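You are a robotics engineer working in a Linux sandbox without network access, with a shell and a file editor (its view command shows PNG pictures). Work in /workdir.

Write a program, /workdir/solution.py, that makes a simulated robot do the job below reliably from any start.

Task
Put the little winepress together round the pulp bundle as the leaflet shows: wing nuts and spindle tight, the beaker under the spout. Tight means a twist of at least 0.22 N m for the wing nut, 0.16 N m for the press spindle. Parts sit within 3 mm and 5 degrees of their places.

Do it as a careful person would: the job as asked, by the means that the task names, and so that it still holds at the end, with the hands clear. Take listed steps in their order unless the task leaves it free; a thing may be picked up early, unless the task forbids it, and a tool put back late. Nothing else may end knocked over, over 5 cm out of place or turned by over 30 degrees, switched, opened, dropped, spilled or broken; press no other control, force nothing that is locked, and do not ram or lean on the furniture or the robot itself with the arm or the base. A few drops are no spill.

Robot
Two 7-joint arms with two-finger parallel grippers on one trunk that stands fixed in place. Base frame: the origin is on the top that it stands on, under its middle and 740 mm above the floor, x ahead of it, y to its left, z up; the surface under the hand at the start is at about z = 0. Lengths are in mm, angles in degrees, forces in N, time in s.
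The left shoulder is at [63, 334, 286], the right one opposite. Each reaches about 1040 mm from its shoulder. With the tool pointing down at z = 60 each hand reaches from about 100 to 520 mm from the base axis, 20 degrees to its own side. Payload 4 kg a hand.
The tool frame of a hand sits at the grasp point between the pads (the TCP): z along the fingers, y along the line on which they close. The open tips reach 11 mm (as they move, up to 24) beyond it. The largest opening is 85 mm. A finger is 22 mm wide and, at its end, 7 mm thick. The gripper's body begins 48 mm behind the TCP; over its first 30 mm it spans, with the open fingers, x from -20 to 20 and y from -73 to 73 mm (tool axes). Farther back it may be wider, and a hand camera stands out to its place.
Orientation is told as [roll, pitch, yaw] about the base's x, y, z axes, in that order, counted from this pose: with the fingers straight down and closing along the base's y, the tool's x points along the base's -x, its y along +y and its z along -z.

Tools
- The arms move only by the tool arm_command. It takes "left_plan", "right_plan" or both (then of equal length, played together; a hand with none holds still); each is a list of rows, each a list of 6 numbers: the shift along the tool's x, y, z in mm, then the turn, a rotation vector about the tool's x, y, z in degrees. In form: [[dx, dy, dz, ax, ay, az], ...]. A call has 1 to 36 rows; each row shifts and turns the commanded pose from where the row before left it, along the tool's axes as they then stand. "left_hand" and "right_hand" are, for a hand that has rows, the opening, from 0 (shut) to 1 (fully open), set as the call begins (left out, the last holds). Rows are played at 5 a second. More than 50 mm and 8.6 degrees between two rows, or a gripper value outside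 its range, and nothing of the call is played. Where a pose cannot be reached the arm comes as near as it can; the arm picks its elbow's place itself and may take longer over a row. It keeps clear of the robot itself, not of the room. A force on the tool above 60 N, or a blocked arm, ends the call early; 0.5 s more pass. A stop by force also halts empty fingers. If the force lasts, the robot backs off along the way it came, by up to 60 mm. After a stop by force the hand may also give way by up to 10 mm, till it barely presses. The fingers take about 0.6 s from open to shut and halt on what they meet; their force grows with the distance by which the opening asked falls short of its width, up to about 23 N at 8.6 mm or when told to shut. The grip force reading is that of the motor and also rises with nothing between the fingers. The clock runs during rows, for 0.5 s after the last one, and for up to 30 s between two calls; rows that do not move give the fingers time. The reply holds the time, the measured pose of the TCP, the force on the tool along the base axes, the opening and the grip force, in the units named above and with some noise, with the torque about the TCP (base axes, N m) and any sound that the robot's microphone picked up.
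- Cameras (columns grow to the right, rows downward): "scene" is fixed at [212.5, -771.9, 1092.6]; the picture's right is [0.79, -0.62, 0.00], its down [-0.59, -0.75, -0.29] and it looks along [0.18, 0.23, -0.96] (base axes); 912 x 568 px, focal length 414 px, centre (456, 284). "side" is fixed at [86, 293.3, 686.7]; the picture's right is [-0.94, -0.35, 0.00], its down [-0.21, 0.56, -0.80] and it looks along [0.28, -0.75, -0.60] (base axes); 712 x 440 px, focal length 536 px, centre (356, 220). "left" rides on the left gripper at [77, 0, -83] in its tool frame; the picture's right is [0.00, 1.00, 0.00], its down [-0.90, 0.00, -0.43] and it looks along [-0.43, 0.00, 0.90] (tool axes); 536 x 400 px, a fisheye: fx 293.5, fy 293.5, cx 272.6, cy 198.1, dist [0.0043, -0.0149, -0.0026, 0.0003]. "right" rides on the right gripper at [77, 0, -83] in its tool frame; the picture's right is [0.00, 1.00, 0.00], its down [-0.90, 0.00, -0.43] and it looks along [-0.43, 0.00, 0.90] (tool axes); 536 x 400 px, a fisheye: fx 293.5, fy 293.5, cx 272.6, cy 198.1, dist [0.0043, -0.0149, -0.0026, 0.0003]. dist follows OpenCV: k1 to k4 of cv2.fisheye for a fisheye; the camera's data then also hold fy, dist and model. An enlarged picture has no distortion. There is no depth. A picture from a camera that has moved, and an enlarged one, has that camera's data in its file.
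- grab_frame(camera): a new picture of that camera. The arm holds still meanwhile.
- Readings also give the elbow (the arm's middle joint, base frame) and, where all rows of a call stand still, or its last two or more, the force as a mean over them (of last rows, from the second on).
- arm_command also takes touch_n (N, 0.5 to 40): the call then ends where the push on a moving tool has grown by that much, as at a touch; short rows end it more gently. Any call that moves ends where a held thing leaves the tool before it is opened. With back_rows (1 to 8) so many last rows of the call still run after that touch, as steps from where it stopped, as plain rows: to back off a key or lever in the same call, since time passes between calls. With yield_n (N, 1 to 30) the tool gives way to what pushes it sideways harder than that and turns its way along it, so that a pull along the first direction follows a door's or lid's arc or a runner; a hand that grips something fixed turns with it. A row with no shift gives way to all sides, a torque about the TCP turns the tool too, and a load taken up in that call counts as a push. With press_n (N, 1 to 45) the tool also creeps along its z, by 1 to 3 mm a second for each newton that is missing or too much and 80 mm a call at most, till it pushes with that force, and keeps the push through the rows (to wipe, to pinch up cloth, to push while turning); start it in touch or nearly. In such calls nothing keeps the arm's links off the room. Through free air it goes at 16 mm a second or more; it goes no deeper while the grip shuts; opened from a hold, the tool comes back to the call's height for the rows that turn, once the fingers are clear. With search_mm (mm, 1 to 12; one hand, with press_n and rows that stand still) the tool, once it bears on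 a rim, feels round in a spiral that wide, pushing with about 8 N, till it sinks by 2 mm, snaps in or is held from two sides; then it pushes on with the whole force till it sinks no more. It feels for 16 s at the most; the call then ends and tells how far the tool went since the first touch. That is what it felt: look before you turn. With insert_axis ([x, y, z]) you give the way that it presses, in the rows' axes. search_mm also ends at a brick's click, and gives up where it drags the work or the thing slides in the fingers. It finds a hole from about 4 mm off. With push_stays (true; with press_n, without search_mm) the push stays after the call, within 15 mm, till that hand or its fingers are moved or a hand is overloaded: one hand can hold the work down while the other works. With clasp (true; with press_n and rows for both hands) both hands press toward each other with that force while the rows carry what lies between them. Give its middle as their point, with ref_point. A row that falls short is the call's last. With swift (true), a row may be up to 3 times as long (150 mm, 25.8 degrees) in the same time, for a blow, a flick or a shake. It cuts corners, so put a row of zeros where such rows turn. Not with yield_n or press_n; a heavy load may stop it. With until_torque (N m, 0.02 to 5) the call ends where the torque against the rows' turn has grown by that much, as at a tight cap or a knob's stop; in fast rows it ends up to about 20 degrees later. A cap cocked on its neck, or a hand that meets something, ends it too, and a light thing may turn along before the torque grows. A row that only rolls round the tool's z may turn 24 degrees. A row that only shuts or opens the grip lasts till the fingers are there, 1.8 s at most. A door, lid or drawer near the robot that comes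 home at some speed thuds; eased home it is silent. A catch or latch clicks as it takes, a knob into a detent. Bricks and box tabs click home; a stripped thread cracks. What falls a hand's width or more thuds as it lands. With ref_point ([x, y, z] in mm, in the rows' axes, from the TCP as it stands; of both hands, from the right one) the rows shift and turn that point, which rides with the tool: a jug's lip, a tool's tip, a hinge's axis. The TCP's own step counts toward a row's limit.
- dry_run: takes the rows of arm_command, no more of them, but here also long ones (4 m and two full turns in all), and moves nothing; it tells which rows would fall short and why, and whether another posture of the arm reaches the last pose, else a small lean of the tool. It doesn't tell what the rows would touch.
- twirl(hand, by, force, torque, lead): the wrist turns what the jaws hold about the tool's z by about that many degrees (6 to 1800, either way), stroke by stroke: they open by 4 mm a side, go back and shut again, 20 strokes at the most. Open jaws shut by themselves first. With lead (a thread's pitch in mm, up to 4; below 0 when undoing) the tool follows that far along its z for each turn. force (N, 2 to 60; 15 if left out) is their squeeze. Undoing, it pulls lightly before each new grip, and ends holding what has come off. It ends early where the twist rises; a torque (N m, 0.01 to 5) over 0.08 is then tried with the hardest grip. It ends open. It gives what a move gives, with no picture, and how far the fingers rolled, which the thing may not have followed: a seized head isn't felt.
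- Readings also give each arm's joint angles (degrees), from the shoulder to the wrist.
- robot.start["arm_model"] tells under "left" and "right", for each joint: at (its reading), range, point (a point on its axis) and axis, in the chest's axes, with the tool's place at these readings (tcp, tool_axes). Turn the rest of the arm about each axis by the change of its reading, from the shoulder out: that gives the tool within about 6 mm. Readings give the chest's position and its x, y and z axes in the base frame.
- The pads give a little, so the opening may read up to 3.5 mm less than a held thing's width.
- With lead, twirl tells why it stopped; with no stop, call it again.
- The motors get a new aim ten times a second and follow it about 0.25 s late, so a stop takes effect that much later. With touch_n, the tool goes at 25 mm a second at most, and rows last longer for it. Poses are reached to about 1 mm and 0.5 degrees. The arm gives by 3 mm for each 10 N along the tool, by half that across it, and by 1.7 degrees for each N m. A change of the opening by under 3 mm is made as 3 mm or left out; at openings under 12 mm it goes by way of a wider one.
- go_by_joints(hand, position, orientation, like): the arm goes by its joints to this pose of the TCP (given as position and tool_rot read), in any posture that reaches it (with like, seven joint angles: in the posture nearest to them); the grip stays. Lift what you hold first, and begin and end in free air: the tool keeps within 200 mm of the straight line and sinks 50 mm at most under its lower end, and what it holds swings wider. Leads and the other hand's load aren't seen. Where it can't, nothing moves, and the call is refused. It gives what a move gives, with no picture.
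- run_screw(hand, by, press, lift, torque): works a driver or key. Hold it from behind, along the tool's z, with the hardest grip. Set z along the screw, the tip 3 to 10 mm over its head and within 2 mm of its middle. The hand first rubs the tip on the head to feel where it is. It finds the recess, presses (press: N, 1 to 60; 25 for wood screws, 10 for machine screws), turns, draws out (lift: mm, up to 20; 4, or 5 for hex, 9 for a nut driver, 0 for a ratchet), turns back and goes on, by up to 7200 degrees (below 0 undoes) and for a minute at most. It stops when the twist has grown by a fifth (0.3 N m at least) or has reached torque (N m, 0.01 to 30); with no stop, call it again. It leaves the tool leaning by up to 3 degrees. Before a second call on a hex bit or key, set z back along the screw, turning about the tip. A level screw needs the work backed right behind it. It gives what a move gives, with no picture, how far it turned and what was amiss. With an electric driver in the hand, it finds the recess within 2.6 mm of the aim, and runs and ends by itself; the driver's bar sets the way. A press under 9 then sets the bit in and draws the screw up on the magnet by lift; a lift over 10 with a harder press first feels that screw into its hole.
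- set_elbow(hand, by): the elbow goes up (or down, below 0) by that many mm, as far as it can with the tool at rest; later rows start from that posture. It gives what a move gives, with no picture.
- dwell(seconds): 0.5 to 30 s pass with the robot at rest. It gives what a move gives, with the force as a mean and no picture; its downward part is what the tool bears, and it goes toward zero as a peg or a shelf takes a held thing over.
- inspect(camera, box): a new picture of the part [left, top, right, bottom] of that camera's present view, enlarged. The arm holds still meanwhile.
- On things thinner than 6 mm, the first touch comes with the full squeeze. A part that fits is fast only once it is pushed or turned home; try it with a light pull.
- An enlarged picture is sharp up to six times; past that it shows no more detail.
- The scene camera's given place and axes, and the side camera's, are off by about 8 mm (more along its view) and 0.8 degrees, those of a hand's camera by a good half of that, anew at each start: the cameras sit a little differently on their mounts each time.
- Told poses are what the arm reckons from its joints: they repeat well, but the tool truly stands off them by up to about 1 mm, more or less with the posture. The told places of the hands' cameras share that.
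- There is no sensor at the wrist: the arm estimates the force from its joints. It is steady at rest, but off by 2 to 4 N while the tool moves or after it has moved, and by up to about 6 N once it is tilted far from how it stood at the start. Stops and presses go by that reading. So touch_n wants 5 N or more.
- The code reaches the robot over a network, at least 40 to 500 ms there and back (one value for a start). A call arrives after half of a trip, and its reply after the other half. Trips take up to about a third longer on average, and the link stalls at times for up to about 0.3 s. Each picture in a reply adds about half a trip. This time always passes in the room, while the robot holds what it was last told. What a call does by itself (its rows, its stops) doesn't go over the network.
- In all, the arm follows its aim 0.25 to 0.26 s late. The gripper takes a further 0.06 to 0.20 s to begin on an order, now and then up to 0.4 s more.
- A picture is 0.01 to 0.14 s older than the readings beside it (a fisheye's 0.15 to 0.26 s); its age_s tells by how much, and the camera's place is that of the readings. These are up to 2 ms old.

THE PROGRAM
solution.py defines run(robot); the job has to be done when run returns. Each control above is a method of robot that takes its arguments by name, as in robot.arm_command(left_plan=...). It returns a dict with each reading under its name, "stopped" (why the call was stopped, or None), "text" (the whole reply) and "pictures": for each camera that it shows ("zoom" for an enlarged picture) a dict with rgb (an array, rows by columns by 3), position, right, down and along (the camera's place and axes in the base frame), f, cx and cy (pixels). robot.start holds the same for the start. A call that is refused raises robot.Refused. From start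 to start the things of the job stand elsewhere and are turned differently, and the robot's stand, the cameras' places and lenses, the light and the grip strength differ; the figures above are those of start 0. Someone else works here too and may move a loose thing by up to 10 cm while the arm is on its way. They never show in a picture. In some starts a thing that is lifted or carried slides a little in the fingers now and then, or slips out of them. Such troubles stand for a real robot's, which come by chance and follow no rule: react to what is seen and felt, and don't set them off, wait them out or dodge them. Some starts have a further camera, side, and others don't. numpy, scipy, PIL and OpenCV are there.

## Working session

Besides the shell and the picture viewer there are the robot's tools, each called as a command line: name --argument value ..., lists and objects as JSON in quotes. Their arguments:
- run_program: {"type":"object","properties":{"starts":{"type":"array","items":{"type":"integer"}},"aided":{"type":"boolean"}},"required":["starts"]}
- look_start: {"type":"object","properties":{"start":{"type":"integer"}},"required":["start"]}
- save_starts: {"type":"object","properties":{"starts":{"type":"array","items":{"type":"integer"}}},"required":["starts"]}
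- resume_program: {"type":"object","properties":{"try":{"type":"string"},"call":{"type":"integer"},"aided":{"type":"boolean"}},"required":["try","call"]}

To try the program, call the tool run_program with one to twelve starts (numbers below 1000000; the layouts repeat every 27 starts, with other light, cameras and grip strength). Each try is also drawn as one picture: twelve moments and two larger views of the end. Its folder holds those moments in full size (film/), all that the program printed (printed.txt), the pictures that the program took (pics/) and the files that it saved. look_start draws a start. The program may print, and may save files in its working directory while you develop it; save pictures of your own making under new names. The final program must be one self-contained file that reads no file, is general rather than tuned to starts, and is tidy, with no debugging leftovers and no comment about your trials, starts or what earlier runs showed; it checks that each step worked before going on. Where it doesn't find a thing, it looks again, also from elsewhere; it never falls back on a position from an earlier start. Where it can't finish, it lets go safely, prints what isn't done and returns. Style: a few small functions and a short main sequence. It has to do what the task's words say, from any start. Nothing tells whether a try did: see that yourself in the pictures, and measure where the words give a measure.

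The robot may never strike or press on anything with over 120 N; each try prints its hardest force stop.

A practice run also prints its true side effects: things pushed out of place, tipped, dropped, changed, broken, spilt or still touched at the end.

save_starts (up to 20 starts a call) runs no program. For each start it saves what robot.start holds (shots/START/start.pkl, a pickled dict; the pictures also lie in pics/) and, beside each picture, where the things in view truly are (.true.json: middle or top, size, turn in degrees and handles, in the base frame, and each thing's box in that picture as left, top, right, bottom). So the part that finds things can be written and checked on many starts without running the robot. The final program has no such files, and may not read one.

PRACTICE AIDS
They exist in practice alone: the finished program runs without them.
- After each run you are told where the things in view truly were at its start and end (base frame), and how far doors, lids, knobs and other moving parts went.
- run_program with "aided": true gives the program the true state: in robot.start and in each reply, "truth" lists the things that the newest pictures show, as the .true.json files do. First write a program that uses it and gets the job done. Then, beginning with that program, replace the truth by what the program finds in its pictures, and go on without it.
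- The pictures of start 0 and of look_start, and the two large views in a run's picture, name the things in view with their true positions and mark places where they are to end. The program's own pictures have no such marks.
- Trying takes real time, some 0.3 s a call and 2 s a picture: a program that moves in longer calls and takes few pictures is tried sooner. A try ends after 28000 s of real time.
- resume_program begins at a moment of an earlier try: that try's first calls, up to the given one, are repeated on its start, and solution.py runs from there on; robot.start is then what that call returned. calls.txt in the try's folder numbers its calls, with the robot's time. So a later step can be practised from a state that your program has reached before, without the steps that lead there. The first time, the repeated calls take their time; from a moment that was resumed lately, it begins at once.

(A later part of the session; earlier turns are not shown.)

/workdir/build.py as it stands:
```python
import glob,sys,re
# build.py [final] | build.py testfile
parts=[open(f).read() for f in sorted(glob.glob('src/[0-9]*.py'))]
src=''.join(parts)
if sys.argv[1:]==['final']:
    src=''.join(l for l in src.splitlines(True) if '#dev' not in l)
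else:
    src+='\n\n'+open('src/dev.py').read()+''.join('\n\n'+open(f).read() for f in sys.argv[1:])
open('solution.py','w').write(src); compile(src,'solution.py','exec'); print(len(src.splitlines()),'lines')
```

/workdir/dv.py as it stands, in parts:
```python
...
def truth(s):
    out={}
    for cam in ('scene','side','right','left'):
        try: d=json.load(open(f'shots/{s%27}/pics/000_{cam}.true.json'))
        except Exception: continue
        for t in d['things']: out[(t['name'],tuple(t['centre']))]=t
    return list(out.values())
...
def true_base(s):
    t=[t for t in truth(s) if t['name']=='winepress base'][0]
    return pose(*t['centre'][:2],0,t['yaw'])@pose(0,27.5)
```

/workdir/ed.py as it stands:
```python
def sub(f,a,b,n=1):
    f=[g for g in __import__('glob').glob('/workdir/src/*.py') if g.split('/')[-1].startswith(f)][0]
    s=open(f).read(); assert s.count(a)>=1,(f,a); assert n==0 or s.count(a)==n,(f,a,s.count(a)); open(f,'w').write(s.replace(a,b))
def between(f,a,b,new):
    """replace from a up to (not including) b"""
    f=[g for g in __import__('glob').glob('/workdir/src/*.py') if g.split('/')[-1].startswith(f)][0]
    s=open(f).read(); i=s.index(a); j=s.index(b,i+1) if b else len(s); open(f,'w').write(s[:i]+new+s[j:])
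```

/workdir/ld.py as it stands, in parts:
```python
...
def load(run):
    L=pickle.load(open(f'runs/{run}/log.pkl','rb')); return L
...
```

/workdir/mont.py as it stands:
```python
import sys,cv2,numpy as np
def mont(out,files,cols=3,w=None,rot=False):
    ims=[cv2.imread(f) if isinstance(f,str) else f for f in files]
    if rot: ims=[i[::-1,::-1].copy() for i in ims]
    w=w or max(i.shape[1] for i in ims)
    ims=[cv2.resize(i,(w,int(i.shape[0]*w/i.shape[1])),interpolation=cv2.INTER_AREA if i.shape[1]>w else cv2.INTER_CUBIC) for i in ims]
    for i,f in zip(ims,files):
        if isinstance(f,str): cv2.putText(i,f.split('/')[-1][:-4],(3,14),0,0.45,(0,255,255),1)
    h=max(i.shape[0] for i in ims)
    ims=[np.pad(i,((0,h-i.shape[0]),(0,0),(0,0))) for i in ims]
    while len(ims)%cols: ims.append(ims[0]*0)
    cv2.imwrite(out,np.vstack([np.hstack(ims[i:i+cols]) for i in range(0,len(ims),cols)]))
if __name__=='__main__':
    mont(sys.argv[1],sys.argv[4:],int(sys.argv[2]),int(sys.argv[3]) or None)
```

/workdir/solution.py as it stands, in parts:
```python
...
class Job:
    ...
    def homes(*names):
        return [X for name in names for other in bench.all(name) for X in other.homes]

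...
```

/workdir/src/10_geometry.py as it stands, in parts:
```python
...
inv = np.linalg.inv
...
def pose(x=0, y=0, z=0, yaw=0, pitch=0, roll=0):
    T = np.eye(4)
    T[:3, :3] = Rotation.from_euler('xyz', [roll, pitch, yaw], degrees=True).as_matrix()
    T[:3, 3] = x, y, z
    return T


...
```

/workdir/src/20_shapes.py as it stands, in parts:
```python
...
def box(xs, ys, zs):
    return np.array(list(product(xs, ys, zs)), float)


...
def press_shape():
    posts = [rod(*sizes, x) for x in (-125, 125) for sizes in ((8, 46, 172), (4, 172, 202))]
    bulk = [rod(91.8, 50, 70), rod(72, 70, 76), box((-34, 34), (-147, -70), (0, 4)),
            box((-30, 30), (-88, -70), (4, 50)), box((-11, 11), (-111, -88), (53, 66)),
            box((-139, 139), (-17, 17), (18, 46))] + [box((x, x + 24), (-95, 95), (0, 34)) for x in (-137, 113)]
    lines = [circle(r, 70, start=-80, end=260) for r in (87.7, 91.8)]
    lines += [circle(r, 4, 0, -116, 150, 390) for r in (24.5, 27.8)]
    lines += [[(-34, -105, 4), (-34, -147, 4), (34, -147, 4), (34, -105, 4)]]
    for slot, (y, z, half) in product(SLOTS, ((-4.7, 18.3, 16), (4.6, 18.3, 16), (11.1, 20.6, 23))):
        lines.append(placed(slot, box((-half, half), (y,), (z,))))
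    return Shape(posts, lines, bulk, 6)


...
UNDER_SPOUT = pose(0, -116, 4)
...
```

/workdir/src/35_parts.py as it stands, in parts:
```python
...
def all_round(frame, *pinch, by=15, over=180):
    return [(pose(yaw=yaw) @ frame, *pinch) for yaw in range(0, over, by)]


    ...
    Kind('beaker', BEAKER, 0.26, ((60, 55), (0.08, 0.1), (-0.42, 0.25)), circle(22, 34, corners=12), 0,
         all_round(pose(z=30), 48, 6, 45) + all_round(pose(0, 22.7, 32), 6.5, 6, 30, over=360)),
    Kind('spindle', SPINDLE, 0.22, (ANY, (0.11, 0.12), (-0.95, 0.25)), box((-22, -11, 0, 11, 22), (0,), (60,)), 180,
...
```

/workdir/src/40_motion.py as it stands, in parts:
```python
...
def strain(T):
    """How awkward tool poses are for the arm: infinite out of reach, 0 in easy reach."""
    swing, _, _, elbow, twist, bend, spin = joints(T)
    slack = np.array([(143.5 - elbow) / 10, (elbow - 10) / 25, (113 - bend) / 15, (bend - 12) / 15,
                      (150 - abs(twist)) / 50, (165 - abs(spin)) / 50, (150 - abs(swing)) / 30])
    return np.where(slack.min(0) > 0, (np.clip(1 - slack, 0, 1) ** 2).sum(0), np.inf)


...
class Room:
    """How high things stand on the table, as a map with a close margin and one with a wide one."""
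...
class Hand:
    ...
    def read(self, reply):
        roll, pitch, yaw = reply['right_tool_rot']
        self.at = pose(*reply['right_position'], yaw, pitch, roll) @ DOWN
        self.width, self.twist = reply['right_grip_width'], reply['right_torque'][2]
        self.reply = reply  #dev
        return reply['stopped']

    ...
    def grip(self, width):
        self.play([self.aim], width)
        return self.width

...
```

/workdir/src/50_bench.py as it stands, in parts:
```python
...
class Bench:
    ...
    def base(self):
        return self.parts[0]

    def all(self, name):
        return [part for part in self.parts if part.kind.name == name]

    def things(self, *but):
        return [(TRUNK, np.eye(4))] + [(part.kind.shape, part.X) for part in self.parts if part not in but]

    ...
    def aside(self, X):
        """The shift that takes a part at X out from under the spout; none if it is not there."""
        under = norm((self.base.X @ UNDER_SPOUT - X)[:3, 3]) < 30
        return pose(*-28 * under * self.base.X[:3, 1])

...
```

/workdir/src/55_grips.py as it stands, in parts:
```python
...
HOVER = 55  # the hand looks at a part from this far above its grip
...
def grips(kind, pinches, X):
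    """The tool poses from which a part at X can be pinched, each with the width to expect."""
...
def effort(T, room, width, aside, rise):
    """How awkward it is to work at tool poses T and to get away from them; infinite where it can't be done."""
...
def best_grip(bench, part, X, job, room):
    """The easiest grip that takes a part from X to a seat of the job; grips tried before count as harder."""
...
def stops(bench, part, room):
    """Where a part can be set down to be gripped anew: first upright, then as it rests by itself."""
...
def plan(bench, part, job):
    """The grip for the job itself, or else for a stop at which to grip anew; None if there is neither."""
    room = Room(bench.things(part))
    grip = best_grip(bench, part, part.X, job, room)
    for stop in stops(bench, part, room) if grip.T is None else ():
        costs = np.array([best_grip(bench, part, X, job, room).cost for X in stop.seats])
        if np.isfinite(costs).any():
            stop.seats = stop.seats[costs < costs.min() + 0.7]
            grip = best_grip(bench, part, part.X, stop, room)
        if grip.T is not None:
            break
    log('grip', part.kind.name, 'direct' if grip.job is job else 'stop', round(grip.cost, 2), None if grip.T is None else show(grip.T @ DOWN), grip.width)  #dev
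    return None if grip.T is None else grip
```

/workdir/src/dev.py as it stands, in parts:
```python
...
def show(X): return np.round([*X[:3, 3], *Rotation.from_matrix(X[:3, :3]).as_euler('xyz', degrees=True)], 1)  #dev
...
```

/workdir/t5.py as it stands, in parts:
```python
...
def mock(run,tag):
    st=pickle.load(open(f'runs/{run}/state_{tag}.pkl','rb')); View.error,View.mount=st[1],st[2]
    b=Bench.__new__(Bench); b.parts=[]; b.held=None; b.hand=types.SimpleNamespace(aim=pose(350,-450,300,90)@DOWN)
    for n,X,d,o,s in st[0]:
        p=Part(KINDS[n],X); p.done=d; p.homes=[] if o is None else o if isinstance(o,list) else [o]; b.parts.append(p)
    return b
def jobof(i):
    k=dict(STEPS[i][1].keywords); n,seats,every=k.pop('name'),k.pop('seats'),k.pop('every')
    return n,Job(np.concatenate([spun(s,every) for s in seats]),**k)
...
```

```bash
cd /workdir; python3 - <<'E'
from ed import *
sub('20',"box((-11, 11), (-111, -88), (53, 66))","box((-11, 11), (-108, -88), (53, 66))")
sub('35',"all_round(pose(0, 22.7, 32), 6.5, 6, 30, over=360)","all_round(pose(0, 22.7, 32), 5, 6, 30, over=360)")
E
python3 build.py; ls shots | tr '\n' ' '; ls shots/3 shots/3/pics; python3 -c "
import json,glob
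d=json.load(open(glob.glob('/workdir/shots/3/pics/*scene.true.json')[0])); print(str(d)[:900])"; cat dv.py
```

```text
1370 lines
0 1 10 11 12 13 14 15 16 17 18 19 2 20 21 22 23 24 25 26 3 4 5 6 7 8 9 shots/3:
pics
start.pkl

shots/3/pics:
000_left.json
000_left.png
000_left.true.json
000_right.json
000_right.png
000_right.true.json
000_scene.json
000_scene.png
000_scene.true.json
000_side.json
000_side.png
000_side.true.json
{'time_s': 0.0, 'things': [{'name': 'winepress base', 'centre': [347.0, -323.0, 101.0], 'size': [278.0, 242.0, 202.0], 'yaw': 1.0, 'tilt': 0, 'foot_top_z': [0.0, 202.0], 'box': [469, 176, 526, 286]}, {'name': 'oak stave', 'centre': [125.0, -4.0, 52.0], 'size': [34.0, 9.0, 94.0], 'yaw': -73.0, 'tilt': 0, 'foot_top_z': [5.0, 99.0], 'box': [311, 257, 334, 271]}, {'name': 'oak stave', 'centre': [140.0, -54.0, 52.0], 'size': [34.0, 9.0, 94.0], 'yaw': -73.0, 'tilt': 0, 'foot_top_z': [5.0, 99.0], 'box': [333, 258, 355, 272]}, {'name': 'oak stave', 'centre': [156.0, -103.0, 52.0], 'size': [34.0, 9.0, 94.0], 'yaw': -73.0, 'tilt': 0, 'foot_top_z': [5.0, 99.0], 'box': [355, 260, 376, 273]}, {'name': 'oak stave', 'centre': [170.0, 10.0, 52.0], 'size': [34.0, 9.0, 94.0], 'yaw': -73.0, 'tilt': 0, 'foot_top_z': [5.0, 99.0], 'box': [313, 238, 337, 252]}, {'name': 'oak stave', 'centre': [186.0, -39.0, 52
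import glob,json
exec(''.join(open(f).read() for f in sorted(glob.glob('src/[0-9]*.py')))+open('src/dev.py').read())
from mont import mont
def pic_of(reply): return list(reply['pictures'].values())[0]
def set_mount(start):
    s=pickle.load(open(f'shots/{start%27}/start.pkl','rb')); r,p,y=s['right_tool_rot']
    View.mount=inv(pose(*s['right_position'],y,p,r)@DOWN)@camera_pose(s['pictures']['right']); View.error=np.eye(4)
def draw(view,items,others=(),txt='',scale=1):
    im=cv2.resize(view.lens['rgb'][:,:,::-1].copy(),None,fx=scale,fy=scale,interpolation=cv2.INTER_CUBIC)
    for shape,X in items:
        for u in view.pixels(X,view.edges(shape,X,others)[0]):
            cv2.circle(im,tuple(int(round(((c+.5)*scale-.5)*16)) for c in u),10,(0,255,0),-1,cv2.LINE_AA,4)
    cv2.putText(im,txt,(3,18),0,0.55,(0,255,255),2)
    return im
def truth(s):
    out={}
    for cam in ('scene','side','right','left'):
        try: d=json.load(open(f'shots/{s%27}/pics/000_{cam}.true.json'))
        except Exception: continue
        for t in d['things']: out[(t['name'],tuple(t['centre']))]=t
    return list(out.values())
def runview(f,width=85):
    d=json.load(open(f[:-4]+'.json')); d['rgb']=cv2.imread(f)[:,:,::-1]; return View(d,width)
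def dataset(s):
    d=sorted(glob.glob(f'runs/01[5-9]_start{s}'))[0]
    fs=sorted(glob.glob(d+'/pics/*_right.png')); j=json.load(open(fs[0][:-4]+'.json'))
    st=pickle.load(open(f'shots/{s%27}/start.pkl','rb'))
    set_mount(s)
    return [runview(f) for f in fs[1:]],[runview(f) for f in sorted(glob.glob(d+'/pics/*_zoom.png'))]
def true_base(s):
    t=[t for t in truth(s) if t['name']=='winepress base'][0]
    return pose(*t['centre'][:2],0,t['yaw'])@pose(0,27.5)
```

```bash
cd /workdir; cat > t6.py <<'E'
exec(open('t5.py').read().split("if __name__")[0])
rng=np.random.default_rng(1)
for s in range(27):
  b=mock('026_start39','tightspindle0'); n,job=jobof(10); p=b.all(n)[0]
  b.parts=[q for q in b.parts if q.done or q is p]
  out=[]
  for k in range(3):
    shift=pose(*rng.uniform(-2,2,2))@true_base(s)@inv(b.base.X)
    for q in b.parts:
      if q.done: q.X=shift@q.X
    t=[t for t in truth(s) if 'beaker' in t['name']][0]
    p.X=pose(*t['centre'][:2],0)
    room=Room(b.things(p)); G=b.base.X@UNDER_SPOUT; c=[]
    for w in (48,5):
      T=np.array([T for T,ww in grips(p.kind,p.kind.pinches,G) if ww==w]); c.append(int(np.isfinite(effort(T,room,w,b.aside(G),70)).sum()))
    if k==0:
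      t0=time.time(); g=best_grip(b,p,p.X,job,room); out.append(f'{g.cost:.1f} w{g.width} {time.time()-t0:.0f}s')
    out.append(c)
  print(s,show(b.base.X)[[0,1,5]],*out,flush=True)
E
timeout 550 python3 t6.py 2>&1 | cut -c1-160
```

```text
0 [ 435.7 -508.9  -87. ] 2.5 w48 0s [11, 20] [11, 26] [11, 24]
1 [ 405.5 -516.4  -89. ] 2.4 w48 0s [7, 18] [7, 16] [5, 32]
2 [ 390.9 -505.8  -95. ] 0.8 w5 1s [0, 27] [0, 18] [0, 26]
3 [ 346.5 -293.6    1. ] 0.5 w48 1s [43, 19] [44, 16] [42, 9]
4 [ 380.1 -448.6  -89. ] 1.5 w5 0s [0, 21] [0, 13] [0, 13]
5 [ 392.9 -496.3  -92. ] 1.9 w5 1s [0, 11] [0, 29] [0, 29]
6 [ 372.  -447.7  -86. ] 1.2 w5 1s [0, 14] [0, 14] [0, 14]
7 [ 376.5 -484.5  -87. ] 1.0 w5 2s [0, 19] [0, 19] [0, 16]
8 [ 288.8 -366.   101. ] 1.9 w48 0s [25, 58] [24, 46] [24, 48]
9 [ 372.9 -378.5  -95. ] 3.2 w5 0s [0, 1] [0, 1] [0, 1]
10 [ 341.8 -460.9  -90. ] 1.6 w5 0s [0, 10] [0, 10] [0, 7]
11 [ 322.1 -443.5  -93. ] 2.1 w5 2s [0, 3] [0, 3] [0, 3]
12 [ 361.2 -466.4  -88. ] 1.1 w5 3s [0, 13] [0, 16] [0, 15]
13 [ 440.6 -396.2  -90. ] 2.1 w5 1s [0, 31] [0, 16] [0, 21]
14 [ 229.3 -117.8 -170. ] 0.5 w48 0s [35, 34] [35, 40] [35, 46]
15 [ 411.5 -521.8  -89. ] 2.0 w48 0s [11, 34] [11, 20] [10, 28]
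16 [ 382.1 -289.8  -89. ] 3.4 w5 0s [0, 2] [0, 2] [0, 2]
17 [ 372.6 -452.1  -94. ] 1.7 w5 3s [0, 9] [0, 9] [0, 7]
18 [ 401.1 -524.7 -100. ] 0.9 w5 1s [0, 36] [0, 22] [0, 22]
19 [ 394.2 -514.7  -89. ] 2.0 w48 1s [5, 17] [3, 21] [3, 19]
20 [ 403.1 -523.7  -84. ] 1.5 w48 0s [16, 23] [16, 19] [16, 15]
21 [ 370.7 -496.7  -88. ] 1.2 w5 0s [0, 17] [0, 15] [0, 21]
22 [ 334.9 -519.3  -92. ] 1.0 w5 3s [0, 10] [0, 17] [0, 26]
23 [ 368.3 -487.9  -91. ] 1.1 w5 1s [0, 10] [0, 16] [0, 10]
24 [ 390.6 -411.4  -90. ] 1.9 w5 0s [0, 6] [0, 8] [0, 8]
25 [ 378.5 -297.6    0. ] 0.6 w48 1s [45, 37] [45, 16] [45, 13]
26 [305.  -56.6  -1. ] 1.9 w48 0s [14, 29] [16, 31] [16, 25]
```

```bash
cd /workdir; python3 - <<'E'
from ed import *
sub('35',"all_round(pose(0, 22.7, 32), 5, 6, 30, over=360)","all_round(pose(0, 22.7, 32), 5, 6, 45, over=360)")
E
python3 build.py; timeout 550 python3 t6.py 2>&1 | cut -c1-160 | awk 'NR==10||NR==11||NR==12||NR==17||NR==25||NR==18'; timeout 400 python3 t5.py 2>&1 | cut -c1-220
```

```text
1370 lines
9 [ 372.9 -378.5  -95. ] 2.9 w5 1s [0, 6] [0, 7] [0, 6]
10 [ 341.8 -460.9  -90. ] 1.4 w5 0s [0, 20] [0, 21] [0, 16]
11 [ 322.1 -443.5  -93. ] 1.5 w5 2s [0, 12] [0, 11] [0, 12]
16 [ 382.1 -289.8  -89. ] 2.6 w5 0s [0, 8] [0, 8] [0, 8]
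17 [ 372.6 -452.1  -94. ] 1.4 w5 3s [0, 18] [0, 18] [0, 16]
24 [ 390.6 -411.4  -90. ] 1.5 w5 1s [0, 14] [0, 16] [0, 17]
39 nut:NONE | nut:S0 2.7 l40/50 1s | spindle:S90 0.2 l0/10 2s | beaker:D 1.1 l25/25 3s w5 re:1.7
40 nut:NONE | nut:NONE | spindle:S90 0.3 l5/7 2s | beaker:D 1.2 l30/30 1s w5 re:1.8
41 nut:NONE | nut:S0 3.4 l45/46 1s
42 nut:S0 5.9 l30/62 1s | nut:S0 2.6 l45/46 1s | spindle:D 2.5 l45/43 0s | beaker:D 2.1 l25/26 0s w48 re:2.6
43 nut:NONE | nut:S0 3.0 l35/55 1s | spindle:D 3.5 l35/57 0s | beaker:D 2.5 l45/46 0s w5 re:3.4
44 nut:S0 2.8 l40/49 2s | nut:S0 2.7 l45/45 1s
45 nut:S0 2.8 l40/52 1s | nut:S0 2.9 l35/55 1s | spindle:D 3.3 l35/55 0s | beaker:D 1.1 l30/30 1s w5 re:2.2
46 nut:S0 2.8 l35/53 1s | nut:S0 4.2 l35/55 1s | spindle:D 0.3 l0/1 0s | beaker:D 3.2 l15/14 1s w48 re:6.2
47 nut:NONE | nut:NONE | spindle:D 3.4 l35/57 0s | beaker:D 1.4 l30/30 0s w48 re:1.4
48 nut:S0 3.1 l35/55 1s | nut:S0 4.3 l30/61 1s | spindle:S90 0.7 l15/18 2s | beaker:D 1.4 l35/36 1s w5 re:2.4
49 nut:S0 2.8 l40/51 1s | nut:S0 2.5 l45/46 1s | spindle:D 2.6 l35/56 0s | beaker:D 0.8 l25/25 2s w5 re:1.7
50 nut:NONE | nut:S0 4.4 l35/55 1s
```

```bash
cd /workdir; for s in 39 40 47; do grep "^grip nut\|^found nut" runs/026_start$s/log.txt | cut -c1-100 | awk '!a[$1$2$3 int($5/3)]++' | head -12; done; cat > t7.py <<'E'
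exec(open('t5.py').read().split("if __name__")[0])
for r in (39,40,41,43,47,50):
  b=mock(f'026_start{r}','beam0'); n,job=jobof(6)
  for p in b.all(n):
    room=Room(b.things(p)); print(r,show(p.X),len(list(grips(p.kind,p.kind.pinches,p.X))),len(list(grips(p.kind,p.kind.weak,p.X))),end=' ')
    for pin in (p.kind.pinches,p.kind.weak):
      o=list(grips(p.kind,pin,p.X))
      if o:
        T=np.array([T for T,w in o]); c=effort(T,room,o[0][1],np.eye(4),HOVER); print(np.isfinite(strain(T)).sum(),np.isfinite(c).sum(),end=' | ')
    for st in stops(b,p,room):
        costs=np.array([best_grip(b,p,X,job,room).cost for X in st.seats]); print('stop',len(costs),np.isfinite(costs).sum(),round(costs.min(),2),end=' ')
    print()
E
python3 t7.py
```

```text
found nut [ 586.7 -458.7    8.4   89.6   -8.9 -140.4]
found nut [ 115.5 -721.8    7.5   90.    -8.8   40.2]
grip nut stop 2.63 [ 128.8 -737.5   23.     0.   -45.   130.2] 46
found nut [ 158.3 -642.4    9.7   93.5  -20.3   90.5]
found nut [ 134.9 -630.2   -1.5   -1.     1.1  166.9]
grip nut direct 0.23 [ 137.  -630.8   26.7    0.   -10.   166.9] 18.8
found nut [ 184.8 -912.6   -1.1   -0.9   -0.3   62.6]
found nut [ 135.2 -549.1   10.6   91.7   12.3  176.5]
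found nut [ 515.8 -658.7    7.6   90.8    4.    46.3]
grip nut stop 0.48 [ 136.1 -536.6   26.3   -0.   -15.    86.5] 46
found nut [ 417.9 -767.5   -0.5    0.5    0.   163.4]
grip nut direct 0.3 [ 225.2 -827.9   26.7   -0.    -0.   150. ] 18.8
found nut [ 524.5 -920.5    9.3   90.1    6.1    1.4]
found nut [  77.  -620.7   11.4   92.4    5.1  161.2]
grip nut stop 0.31 [  81.3 -608.2   26.5    0.   -10.    71.2] 46
grip nut direct 0.3 [ 545.8 -735.9   26.7   -0.    -0.   150. ] 18.8
39 [ 586.7 -458.7    8.4   89.6   -8.9 -140.4] 0 38 35 20 | stop 48 48 0.01 stop 48 0 inf 
39 [ 115.5 -721.8    7.5   90.    -8.8   40.2] 0 38 27 27 | stop 48 48 0.01 stop 48 0 inf 
40 [ 135.2 -549.1   10.6   91.7   12.3  176.5] 0 38 8 8 | stop 48 44 0.01 stop 48 0 inf 
40 [ 515.8 -658.7    7.6   90.8    4.    46.3] 0 38 11 11 | stop 48 48 0.01 stop 48 0 inf 
41 [483.8 -51.2   8.   90.4   6.   -1.6] 0 38 38 0 | stop 48 48 0.0 stop 48 0 inf 
41 [ 247.  -253.     9.9   91.4   -4.1    5. ] 0 38 8 6 | stop 48 40 0.0 stop 48 0 inf 
43 [ 519.4 -555.4    6.2   90.4   -3.3 -123.3] 0 38 11 11 | stop 48 48 0.0 stop 48 0 inf 
43 [ 550.8 -381.7    7.6   90.1    6.2  -13.1] 0 38 38 22 | stop 48 48 0.0 stop 48 0 inf 
47 [ 524.5 -920.5    9.3   90.1    6.1    1.4] 0 38 16 16 | stop 48 42 0.01 stop 48 0 inf 
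47 [  77.  -620.7   11.4   92.4    5.1  161.2] 0 38 10 10 | stop 48 48 0.01 stop 48 0 inf 
50 [ 401.6 -702.8    8.5   91.7    9.7  -91. ] 0 38 37 14 | stop 48 48 0.01 stop 48 0 inf 
50 [ 578.9 -683.8    9.2   90.2   10.2 -101.2] 0 38 28 24 | stop 48 48 0.01 stop 48 0 inf 
```

```bash
cd /workdir; sed -n 8,22p src_026/55_grips.py; sed -n 53,110p src_026/55_grips.py; grep -n "'nut'" -A2 src_026/35_parts.py
```

```text
def grips(kind, pinches, X):
    """The tool poses from which a part at X can be pinched, each with the width to expect."""
    slender = np.ptp(kind.shape.skin, axis=0).argmax() == 2
    for frame, width, depth, most in pinches:
        C = X @ frame
        for side, lean in product((1, -1) if abs(C[2, 1]) < 0.45 else (), range(-most, most + 1, 5)):
            level = pose(*C[:3, 3], bearing(side * C[:3, 1]) - 90)
            x, angle = -0.15 * lean, np.radians(lean)
            z = finger_reach(width) - (depth - (11 - abs(x)) * abs(np.sin(angle))) / np.cos(angle)
            T = level @ pose(pitch=lean) @ DOWN @ pose(-x, 0, -z)
            sight = (C - T @ View.mount)[:3, 3]
            if not slender or abs(sight @ X[:3, 2]) < 0.95 * norm(sight):  # seen end on, its tilt would not show
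                yield T, width

77:    Kind('nut', NUT, 0.25, ((-67, 10), (0.65, 0.25), ANY), [(-17, 0, 14), (0, 0, 6), (17, 0, 14)], 180,
78-         [(pose(z=6.3), 18.8, 3.8, 10)], [(pose(z=14.5, yaw=90), 46, 7.5, 45)],
79-         rests=[pose(z=9.4, roll=90), pose()], slack=1.5, roll=8),
```

```bash
cd /workdir; sed -n 1,75p src_026/60_work.py | cut -c1-150; grep "^grip nut" runs/026_start39/log.txt | cut -c1-100
```

```text
# ---------------------------------------------------------------- picking and placing

FREE_SPOTS = [placed(pose(*SHOULDER[:2], yaw=swing), np.array([[r, 0, 0]]))[0]
              for r in (400, 330, 470) for swing in (-45, -70, -20, 20, 45, 70)]


def spun(X, by):
    return np.array([X @ pose(yaw=yaw) for yaw in range(0, 360, by)])


class Job:
    """The poses in which a part may end, and the way in: down by rise, beside them by aside.

    They ride with the press unless they are on_table. The part may be let go from drop above them,
    or where it stops within depth of them, and has to sit no more than within to their side.
    """

    def __init__(self, seats, rise, depth, within=3, aside=0, drop=0, on_table=False):
        self.seats, self.rise, self.depth, self.within = np.array(seats), rise, depth, within
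        self.aside, self.drop, self.on_table = aside, drop, on_table

    def goals(self, bench):
        return self.seats if self.on_table else bench.base.X @ self.seats


def stops(bench, part, room):
    """Where a part can be set down to be gripped anew: first upright, then as it rests by itself."""
    def on_table(rest):
        spots = [kind.centre(part.X)] + [X[:3, 3] for name, X in bench.cleared if name in ('hoop', 'follower', 'beam')]
        poses = [pose(*spot[:2], 0, yaw) @ rest for spot in spots + FREE_SPOTS for yaw in range(0, 360, 30)]
        return Job([X for X in poses if not room.hits(raised(X, 16), kind.shape.skin, wide=True)][:48],
                   25, 8, drop=3, on_table=True)

    kind = part.kind
    if kind.name == 'stave':
        pockets = [X for name, origin in bench.cleared if name == 'stave' for X in spun(origin, 180)]
        yield Job([X for X in pockets if not room.hits(raised(X, 35), kind.shape.skin)], 35, 10, on_table=True)
    elif kind.name == 'spindle':
        yield Job(spun(bench.all('block')[0].X @ IN_BLOCK[0], 30), 45, 14, on_table=True)
    else:
        yield on_table(pose())
    yield on_table(next(kind.stances()))


def plan(bench, part, job):
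    """The next leg of a job, with the grip for it: the job itself, or a stop at which to grip anew."""
    kind, room, leg = part.kind, Room(bench.things(part)), job

    def grip_for(X):
        pinches = kind.pinches + kind.weak * (leg is not job)
        return best_grip(kind, pinches, X, raised(leg.goals(bench), leg.drop), leg.rise, room, bench.hand.aim)

    cost, T, width = grip_for(part.X)
    for stop in stops(bench, part, room) if T is None else ():
        costs = np.array([grip_for(X)[0] for X in stop.seats])
        if np.isfinite(costs).any():
            leg, stop.seats = stop, stop.seats[costs < costs.min() + 0.7]
            cost, T, width = grip_for(part.X)
        if T is not None:
            break
    log('grip', kind.name, 'direct' if leg is job else 'stop', round(cost, 2), None if T is None else show(T @ DOWN), width)  #dev
    if T is None:
        raise Failed(f'the {kind.name} lies where it cannot be gripped')
    return leg, T, width


def pick(bench, part, job):
    """Take hold of a part and lift it. Returns the leg of the job that this grip is good for."""
    hand, seen = bench.hand, False
    for _ in range(5):
        leg, T, width = plan(bench, part, job)
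        if seen and norm(gap(hand.aim, raised(T, HOVER))) < 20:
            break
grip nut stop 2.63 [ 128.8 -737.5   23.     0.   -45.   130.2] 46
grip nut stop 2.55 [ 131.1 -737.9   26.5   -0.   -45.   129.7] 46
grip nut stop 2.55 [ 131.1 -737.9   26.5   -0.   -45.   129.7] 46
grip nut stop 5.31 [ 177.2 -641.9   25.5    0.   -30.  -179.5] 46
grip nut stop 3.95 [ 179.2 -642.5   26.3    0.   -30.  -178.5] 46
grip nut stop 3.95 [ 179.2 -642.5   26.3    0.   -30.  -178.5] 46
grip nut direct 0.23 [ 137.  -630.8   26.7    0.   -10.   166.9] 18.8
grip nut direct 0.13 [ 138.9 -631.4   29.7    0.   -10.   168.7] 18.8
grip nut stop 0.28 [ 577.5 -447.6   22.6    0.    -0.   129.6] 46
grip nut stop 0.04 [ 577.1 -445.6   23.8    0.    -0.   134.1] 46
grip nut stop 3.16 [ 202.2 -883.1   25.5    0.   -40.  -120. ] 46
grip nut stop 2.43 [ 201.8 -881.6   25.7    0.   -45.  -118.8] 46
grip nut stop 2.41 [ 201.8 -881.6   25.7    0.   -45.  -118.8] 46
grip nut direct 0.3 [ 184.7 -912.6   25.6    0.    -0.    62.5] 18.8
grip nut direct 0.01 [ 185.6 -911.    28.5    0.    -0.    60.2] 18.8
```

```bash
cd /workdir; python3 - <<'E'
from ed import *
sub('55','''    for stop in stops(bench, part, room) if grip.T is None else ():
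        costs = np.array([best_grip(bench, part, X, job, room).cost for X in stop.seats])
''','''    for stop in stops(bench, part, room) if grip.T is None else ():
        costs = np.min([[best_grip(bench, part, X, onward, room).cost + 5 * (onward is not job) for X in stop.seats]
                        for onward in {job, grip.job}], axis=0)
''')
sub('55','''    """The grip for the job itself, or else for a stop at which to grip anew; None if there is neither."""''','''    """The grip for the job itself, or else for a stop on the way to it; None if there is neither."""''')
E
python3 build.py; timeout 500 python3 t5.py 2>&1 | cut -c1-220
```

```text
1371 lines
39 nut:S90 0.3 l0/9 4s | nut:S0 2.7 l40/50 1s | spindle:S90 0.2 l0/10 4s | beaker:D 1.1 l25/25 3s w5 re:1.7
40 nut:S90 0.5 l15/21 3s | nut:S90 0.3 l0/4 4s | spindle:S90 0.3 l5/7 4s | beaker:D 1.2 l30/30 1s w5 re:1.8
41 nut:NONE | nut:S0 3.4 l45/46 1s
42 nut:S0 5.9 l30/62 1s | nut:S0 2.6 l45/46 1s | spindle:D 2.5 l45/43 0s | beaker:D 2.1 l25/26 0s w48 re:2.6
43 nut:S90 0.3 l0/3 5s | nut:S0 3.0 l35/55 1s | spindle:D 3.5 l35/57 0s | beaker:D 2.5 l45/46 0s w5 re:3.4
44 nut:S0 2.8 l40/49 1s | nut:S0 2.7 l45/45 1s
45 nut:S0 2.8 l40/52 1s | nut:S0 2.9 l35/55 1s | spindle:D 3.3 l35/55 0s | beaker:D 1.1 l30/30 1s w5 re:2.2
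46 nut:S0 2.8 l35/53 1s | nut:S0 4.2 l35/55 1s | spindle:D 0.3 l0/1 0s | beaker:D 3.2 l15/14 2s w48 re:6.2
47 nut:S90 0.6 l15/16 3s | nut:S90 0.3 l10/13 4s | spindle:D 3.4 l35/57 0s | beaker:D 1.4 l30/30 0s w48 re:1.4
48 nut:S0 3.1 l35/55 1s | nut:S0 4.3 l30/61 1s | spindle:S90 0.7 l15/18 3s | beaker:D 1.4 l35/36 1s w5 re:2.4
49 nut:S0 2.8 l40/51 1s | nut:S0 2.5 l45/46 1s | spindle:D 2.6 l35/56 0s | beaker:D 0.8 l25/25 3s w5 re:1.7
50 nut:S90 1.4 l30/33 4s | nut:S0 4.4 l35/55 1s
```

```bash
cd /workdir; cat > t7.py <<'E'
exec(open('t5.py').read().split("if __name__")[0])
b=mock('026_start41','beam0')
for p in b.parts:
    if p.kind.name!='stave': print(p.kind.name,show(p.X),p.done)
print([(t['name'],t['centre']) for t in truth(14) if 'stave' not in t['name']])
E
python3 t7.py; ls -d runs/*start14; grep "^grip nut\|^found nut\|^found leaf" runs/02[0-5]_start14/log.txt | cut -c1-120 | head
```

```text
base [ 393.4 -129.7    1.1    0.    -0.   133.4] True
leaflet [548.4 161.3  -0.2   0.6  -0.2   0.1] False
rack [228.2 188.7   0.4  -0.2  -0.2  82.9] False
block [ 368.1 -511.3    0.1    0.1    0.2    0.4] False
beam [ 393.  -132.2  169.7    0.2    4.5  132.9] True
hoop [ 394.9 -130.   137.4   -0.     0.2  -61.6] True
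follower [ 394.1 -130.   115.2    0.1    0.3   28.5] True
bundle [ 392.4 -129.8   79.9    1.3   -0.3   13.4] True
beaker [ 124.5 -504.    -0.1    0.1   -0.     0. ] False
spindle [ 156.7 -360.7   12.6   89.8    1.5   14.8] False
nut [483.8 -51.2   8.   90.4   6.   -1.6] False
nut [ 247.  -253.     9.9   91.4   -4.1    5. ] False
[('winepress base', [225.0, -90.0, 101.0]), ('tied pulp bundle', [306.0, -355.0, 34.0]), ('steel hoop', [423.0, 239.0, 10.0]), ('wooden follower', [265.0, -515.0, 22.0]), ('crossbeam', [607.0, -299.0, 9.0]), ('juice beaker', [127.0, -503.0, 19.0]), ('wing nut', [484.0, -64.0, 10.0])]
runs/006_start14grep: runs/02[0-5]_start14/log.txt: No such file or directory
```

```bash
cd /workdir; python3 build.py; cat an.py
```

```text
1371 lines
# an.py runprefix [starts]: anomalies only
import sys,re,glob
def nums(s): return [float(x) for x in re.findall(r'-?\d+\.?\d*',s)]
for d in sorted(glob.glob(f'runs/{sys.argv[1]}_start*')):
    if sys.argv[2:] and d.split('start')[1] not in sys.argv[2:]: continue
    out=[];cur=[];odd=False;t=0;T0=0
    for l in open(d+'/log.txt'):
        l=re.sub(r'\s+',' ',l).replace('[ ','[').strip(); w=l.split(' ')
        if w[0]=='t':
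            t=float(w[1])
            m=re.search(r'(sound|heard|thud|crack|click|blocked|above 60|60 N|left the tool|leaves)[^|]*',l)
            if m: cur.append('{%s}'%m[0][:50]); odd=True
        elif w[0]=='locate': cur.append('L'+w[2])
        elif w[0]=='grip' and w[2]=='stop' and (not cur or cur[-1][0]!='L'): cur.append('stop')
        elif w[0]=='hold':
            v=nums(l.split('moved')[1]); cur.append('H'+w[2])
            if max(map(abs,v))>3.5: cur.append(str(v).replace(',','')); odd=True
        elif w[0]=='press':
            v=nums(l.split('moved')[1])
            if max(map(abs,v))>2.2 or float(w[1])<.26: cur.append('P%s%s'%(w[1],[v[0],v[1],v[5]])); odd=True
        elif w[0]=='put': cur.append('put'+w[-1])
        elif w[0]=='FEEL': cur.append('FEEL('+l.split('): ')[1][:22]+')' if '): ' in l else 'FEEL()'); odd=True
        elif w[0]=='offset': cur.append('off'+''.join(l.split(w[1])[1]))
        elif w[0] in('TROUBLE','GAVE'): cur.append('<%s@%d>'%(' '.join(w[1:])[:60],t)); odd=True
        elif w[0]=='SEARCH': cur.append('SEARCH'); odd=True
        elif w[0]=='found' and out: cur.append('found'+str([round(x) for x in nums(l)]).replace(',',''))
        elif w[0]=='stroke': 
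            if cur and cur[-1].startswith('str'): cur.pop()
            cur.append('str'+w[1])
        elif w[0]=='prove':
            if cur and cur[-1].startswith('pr'): cur.pop()
            cur.append('pr'+w[1])
        elif w[0]=='STATE':
            if w[1]=='survey': out.append('')
            elif odd or w[1][:4] in ('hoop','bund'): out.append(f'{w[1]}@{t:.0f}: '+' '.join(cur)[:600])
            cur=[];odd=False
    if cur: out.append('END: '+' '.join(cur)[:700])
    print(d[5:],'\n  '.join(out))
```

run_program --starts '[51,52,53,54]'

```text
start 51: the program crashed; ended at 81 s after 46 calls; force stops 0; side effects: jp bag is still touched; picture: runs/028_start51/film.png
truly, at the start (base frame, mm): winepress base middle [363.0, -410.0, 101.0], turned -90.0 degrees; oak stave middle [127.0, -90.0, 52.0], turned -94.0 degrees; oak stave middle [123.0, -142.0, 52.0], turned -94.0 degrees; oak stave middle [119.0, -194.0, 52.0], turned -94.0 degrees; oak stave middle [175.0, -93.0, 52.0], turned -94.0 degrees; oak stave middle [171.0, -145.0, 52.0], turned -94.0 degrees; oak stave middle [167.0, -197.0, 52.0], turned -94.0 degrees; oak stave middle [223.0, -97.0, 52.0], turned -94.0 degrees; oak stave middle [219.0, -149.0, 52.0], turned -94.0 degrees; oak stave middle [215.0, -201.0, 52.0], turned -94.0 degrees; tied pulp bundle middle [92.0, -629.0, 28.0], turned -46.0 degrees; steel hoop middle [418.0, -140.0, 10.0], turned -88.0 degrees; wooden follower middle [111.0, -775.0, 22.0], turned -174.0 degrees; crossbeam middle [554.0, -692.0, 9.0], turned 96.0 degrees; juice beaker middle [137.0, -461.0, 19.0], turned 28.0 degrees; wing nut middle [530.0, -414.0, 10.0], turned -154.0 degrees
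truly, at the end (base frame, mm): winepress base middle [363.0, -410.0, 101.0], turned -90.0 degrees; oak stave middle [127.0, -90.0, 52.0], turned -94.0 degrees; oak stave middle [123.0, -142.0, 52.0], turned -94.0 degrees; oak stave middle [119.0, -194.0, 52.0], turned -94.0 degrees; oak stave middle [175.0, -93.0, 52.0], turned -94.0 degrees; oak stave middle [171.0, -145.0, 52.0], turned -94.0 degrees; oak stave middle [167.0, -197.0, 52.0], turned -94.0 degrees; oak stave middle [223.0, -97.0, 52.0], turned -94.0 degrees; oak stave middle [219.0, -149.0, 52.0], turned -94.0 degrees; oak stave middle [215.0, -201.0, 52.0], turned -94.0 degrees; tied pulp bundle middle [92.0, -629.0, 28.0], turned -46.0 degrees; steel hoop middle [418.0, -140.0, 10.0], turned -88.0 degrees; wooden follower middle [111.0, -775.0, 22.0], turned -174.0 degrees; crossbeam middle [554.0, -692.0, 9.0], turned 96.0 degrees; juice beaker middle [137.0, -461.0, 19.0], turned 28.0 degrees; wing nut middle [530.0, -414.0, 10.0], turned -154.0 degrees
Traceback (most recent call last):
  File "solution.py", line 1345, in run
    action(bench)
    ~~~~~~^^^^^^^
  File "solution.py", line 1253, in fit_all
    install(bench, part, Job(np.concatenate([spun(seat, every) for seat in free]), **way))
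    ~~~~~~~^^^^^^^^^^^^^^^^^^^^^^^^^^^^^^^^^^^^^^^^^^^^^^^^^^^^^^^^^^^^^^^^^^^^^^^^^^^^^^^
  File "solution.py", line 1231, in install
    pick(bench, part, grip)
    ~~~~^^^^^^^^^^^^^^^^^^^
  File "solution.py", line 1151, in pick
    part.homes += [part.X] * (part.X[2, 3] < 20)
                  ~~~~~~~~~^~~~~~~~~~~~~~~~~~~~~
TypeError: can't multiply sequence by non-int of type 'numpy.bool'

start 52: the program crashed; ended at 84 s after 46 calls; force stops 0; side effects: jp bag is still touched; picture: runs/028_start52/film.png
truly, at the start (base frame, mm): winepress base middle [380.0, -326.0, 101.0], turned 0.0 degrees; oak stave middle [89.0, -63.0, 52.0], turned -80.0 degrees; oak stave middle [99.0, -114.0, 52.0], turned -80.0 degrees; oak stave middle [108.0, -165.0, 52.0], turned -80.0 degrees; oak stave middle [137.0, -54.0, 52.0], turned -80.0 degrees; oak stave middle [146.0, -105.0, 52.0], turned -80.0 degrees; oak stave middle [155.0, -156.0, 52.0], turned -80.0 degrees; oak stave middle [184.0, -45.0, 52.0], turned -80.0 degrees; oak stave middle [193.0, -97.0, 52.0], turned -80.0 degrees; oak stave middle [203.0, -148.0, 52.0], turned -80.0 degrees; tied pulp bundle middle [196.0, -543.0, 34.0], turned -120.0 degrees; steel hoop middle [364.0, -26.0, 10.0], turned -74.0 degrees; wooden follower middle [257.0, -711.0, 22.0], turned 98.0 degrees; crossbeam middle [438.0, -622.0, 9.0], turned -90.0 degrees; juice beaker middle [543.0, -541.0, 19.0], turned 159.0 degrees; wing nut middle [136.0, -429.0, 10.0], turned -8.0 degrees
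truly, at the end (base frame, mm): winepress base middle [380.0, -326.0, 101.0], turned 0.0 degrees; oak stave middle [89.0, -63.0, 52.0], turned -80.0 degrees; oak stave middle [99.0, -114.0, 52.0], turned -80.0 degrees; oak stave middle [108.0, -165.0, 52.0], turned -80.0 degrees; oak stave middle [137.0, -54.0, 52.0], turned -80.0 degrees; oak stave middle [146.0, -105.0, 52.0], turned -80.0 degrees; oak stave middle [155.0, -156.0, 52.0], turned -80.0 degrees; oak stave middle [184.0, -45.0, 52.0], turned -80.0 degrees; oak stave middle [193.0, -97.0, 52.0], turned -80.0 degrees; oak stave middle [203.0, -148.0, 52.0], turned -80.0 degrees; tied pulp bundle middle [196.0, -542.0, 34.0], turned -120.0 degrees; steel hoop middle [364.0, -26.0, 10.0], turned -74.0 degrees; wooden follower middle [257.0, -711.0, 22.0], turned 98.0 degrees; crossbeam middle [438.0, -622.0, 9.0], turned -90.0 degrees; juice beaker middle [543.0, -541.0, 19.0], turned 159.0 degrees; wing nut middle [136.0, -429.0, 10.0], turned -8.0 degrees
Traceback (most recent call last):
  File "solution.py", line 1345, in run
    action(bench)
    ~~~~~~^^^^^^^
  File "solution.py", line 1253, in fit_all
    install(bench, part, Job(np.concatenate([spun(seat, every) for seat in free]), **way))
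    ~~~~~~~^^^^^^^^^^^^^^^^^^^^^^^^^^^^^^^^^^^^^^^^^^^^^^^^^^^^^^^^^^^^^^^^^^^^^^^^^^^^^^^
  File "solution.py", line 1231, in install
    pick(bench, part, grip)
    ~~~~^^^^^^^^^^^^^^^^^^^
  File "solution.py", line 1151, in pick
    part.homes += [part.X] * (part.X[2, 3] < 20)
                  ~~~~~~~~~^~~~~~~~~~~~~~~~~~~~~
TypeError: can't multiply sequence by non-int of type 'numpy.bool'

start 53: the program crashed; ended at 138 s after 67 calls; force stops 0; side effects: jp bag is still touched; picture: runs/028_start53/film.png
truly, at the start (base frame, mm): winepress base middle [305.0, -86.0, 101.0], turned -1.0 degrees; oak stave middle [128.0, 205.0, 52.0], turned -79.0 degrees; oak stave middle [138.0, 154.0, 52.0], turned -79.0 degrees; oak stave middle [148.0, 103.0, 52.0], turned -79.0 degrees; oak stave middle [175.0, 214.0, 52.0], turned -79.0 degrees; oak stave middle [185.0, 163.0, 52.0], turned -79.0 degrees; oak stave middle [195.0, 112.0, 52.0], turned -79.0 degrees; oak stave middle [222.0, 223.0, 52.0], turned -79.0 degrees; oak stave middle [232.0, 172.0, 52.0], turned -79.0 degrees; oak stave middle [242.0, 121.0, 52.0], turned -79.0 degrees; tied pulp bundle middle [257.0, -313.0, 33.0], turned 98.0 degrees; steel hoop middle [407.0, 147.0, 10.0], turned -160.0 degrees; wooden follower middle [167.0, -510.0, 22.0], turned -66.0 degrees; crossbeam middle [635.0, -414.0, 9.0], turned -85.0 degrees; juice beaker middle [137.0, -255.0, 19.0], turned -20.0 degrees; wing nut middle [386.0, -299.0, 10.0], turned 103.0 degrees
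truly, at the end (base frame, mm): winepress base middle [305.0, -86.0, 101.0], turned -1.0 degrees; oak stave middle [128.0, 205.0, 52.0], turned -79.0 degrees; oak stave middle [138.0, 154.0, 52.0], turned -79.0 degrees; oak stave middle [148.0, 103.0, 52.0], turned -79.0 degrees; oak stave middle [175.0, 214.0, 52.0], turned -79.0 degrees; oak stave middle [185.0, 163.0, 52.0], turned -79.0 degrees; oak stave middle [195.0, 112.0, 52.0], turned -79.0 degrees; oak stave middle [222.0, 223.0, 52.0], turned -79.0 degrees; oak stave middle [232.0, 172.0, 52.0], turned -79.0 degrees; oak stave middle [242.0, 121.0, 52.0], turned -79.0 degrees; tied pulp bundle middle [257.0, -314.0, 33.0], turned 98.0 degrees; steel hoop middle [407.0, 147.0, 10.0], turned -160.0 degrees; wooden follower middle [167.0, -510.0, 22.0], turned -66.0 degrees; crossbeam middle [635.0, -414.0, 9.0], turned -85.0 degrees; juice beaker middle [137.0, -255.0, 19.0], turned -20.0 degrees; wing nut middle [386.0, -299.0, 10.0], turned 103.0 degrees
Traceback (most recent call last):
  File "solution.py", line 1345, in run
    action(bench)
    ~~~~~~^^^^^^^
  File "solution.py", line 1253, in fit_all
    install(bench, part, Job(np.concatenate([spun(seat, every) for seat in free]), **way))
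    ~~~~~~~^^^^^^^^^^^^^^^^^^^^^^^^^^^^^^^^^^^^^^^^^^^^^^^^^^^^^^^^^^^^^^^^^^^^^^^^^^^^^^^
  File "solution.py", line 1231, in install
    pick(bench, part, grip)
    ~~~~^^^^^^^^^^^^^^^^^^^
  File "solution.py", line 1151, in pick
    part.homes += [part.X] * (part.X[2, 3] < 20)
                  ~~~~~~~~~^~~~~~~~~~~~~~~~~~~~~
TypeError: can't multiply sequence by non-int of type 'numpy.bool'

start 54: the program crashed; ended at 95 s after 46 calls; force stops 0; side effects: jp bag is still touched; picture: runs/028_start54/film.png
truly, at the start (base frame, mm): winepress base middle [409.0, -510.0, 101.0], turned -87.0 degrees; oak stave middle [201.0, -160.0, 52.0], turned -98.0 degrees; oak stave middle [194.0, -212.0, 52.0], turned -98.0 degrees; oak stave middle [187.0, -264.0, 52.0], turned -98.0 degrees; oak stave middle [249.0, -167.0, 52.0], turned -98.0 degrees; oak stave middle [242.0, -218.0, 52.0], turned -98.0 degrees; oak stave middle [235.0, -270.0, 52.0], turned -98.0 degrees; oak stave middle [296.0, -173.0, 52.0], turned -98.0 degrees; oak stave middle [290.0, -225.0, 52.0], turned -98.0 degrees; oak stave middle [283.0, -276.0, 52.0], turned -98.0 degrees; tied pulp bundle middle [164.0, -692.0, 33.0], turned 40.0 degrees; steel hoop middle [440.0, -135.0, 10.0], turned -72.0 degrees; wooden follower middle [246.0, -850.0, 22.0], turned -82.0 degrees; crossbeam middle [555.0, -824.0, 9.0], turned -169.0 degrees; juice beaker middle [159.0, -390.0, 19.0], turned -33.0 degrees; wing nut middle [245.0, -508.0, 10.0], turned -59.0 degrees
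truly, at the end (base frame, mm): winepress base middle [409.0, -510.0, 101.0], turned -87.0 degrees; oak stave middle [201.0, -160.0, 52.0], turned -98.0 degrees; oak stave middle [194.0, -212.0, 52.0], turned -98.0 degrees; oak stave middle [187.0, -264.0, 52.0], turned -98.0 degrees; oak stave middle [249.0, -167.0, 52.0], turned -98.0 degrees; oak stave middle [242.0, -218.0, 52.0], turned -98.0 degrees; oak stave middle [235.0, -270.0, 52.0], turned -98.0 degrees; oak stave middle [296.0, -173.0, 52.0], turned -98.0 degrees; oak stave middle [290.0, -225.0, 52.0], turned -98.0 degrees; oak stave middle [283.0, -276.0, 52.0], turned -98.0 degrees; tied pulp bundle middle [164.0, -691.0, 33.0], turned 40.0 degrees; steel hoop middle [440.0, -135.0, 10.0], turned -72.0 degrees; wooden follower middle [246.0, -850.0, 22.0], turned -82.0 degrees; crossbeam middle [555.0, -824.0, 9.0], turned -169.0 degrees; juice beaker middle [159.0, -390.0, 19.0], turned -33.0 degrees; wing nut middle [245.0, -508.0, 10.0], turned -59.0 degrees
Traceback (most recent call last):
  File "solution.py", line 1345, in run
    action(bench)
    ~~~~~~^^^^^^^
  File "solution.py", line 1253, in fit_all
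    install(bench, part, Job(np.concatenate([spun(seat, every) for seat in free]), **way))
    ~~~~~~~^^^^^^^^^^^^^^^^^^^^^^^^^^^^^^^^^^^^^^^^^^^^^^^^^^^^^^^^^^^^^^^^^^^^^^^^^^^^^^^
  File "solution.py", line 1231, in install
    pick(bench, part, grip)
    ~~~~^^^^^^^^^^^^^^^^^^^
  File "solution.py", line 1151, in pick
    part.homes += [part.X] * (part.X[2, 3] < 20)
                  ~~~~~~~~~^~~~~~~~~~~~~~~~~~~~~
TypeError: can't multiply sequence by non-int of type 'numpy.bool'
```

```bash
cd /workdir; python3 - <<'E'
from ed import *
sub('60','''    part.homes += [part.X] * (part.X[2, 3] < 20)
''','''    if part.X[2, 3] < 20:
        part.homes.append(part.X)
''')
E
python3 build.py; python3 -m pyflakes solution.py 2>&1 | head
```

```text
1372 lines
python3.13: No module named pyflakes
```

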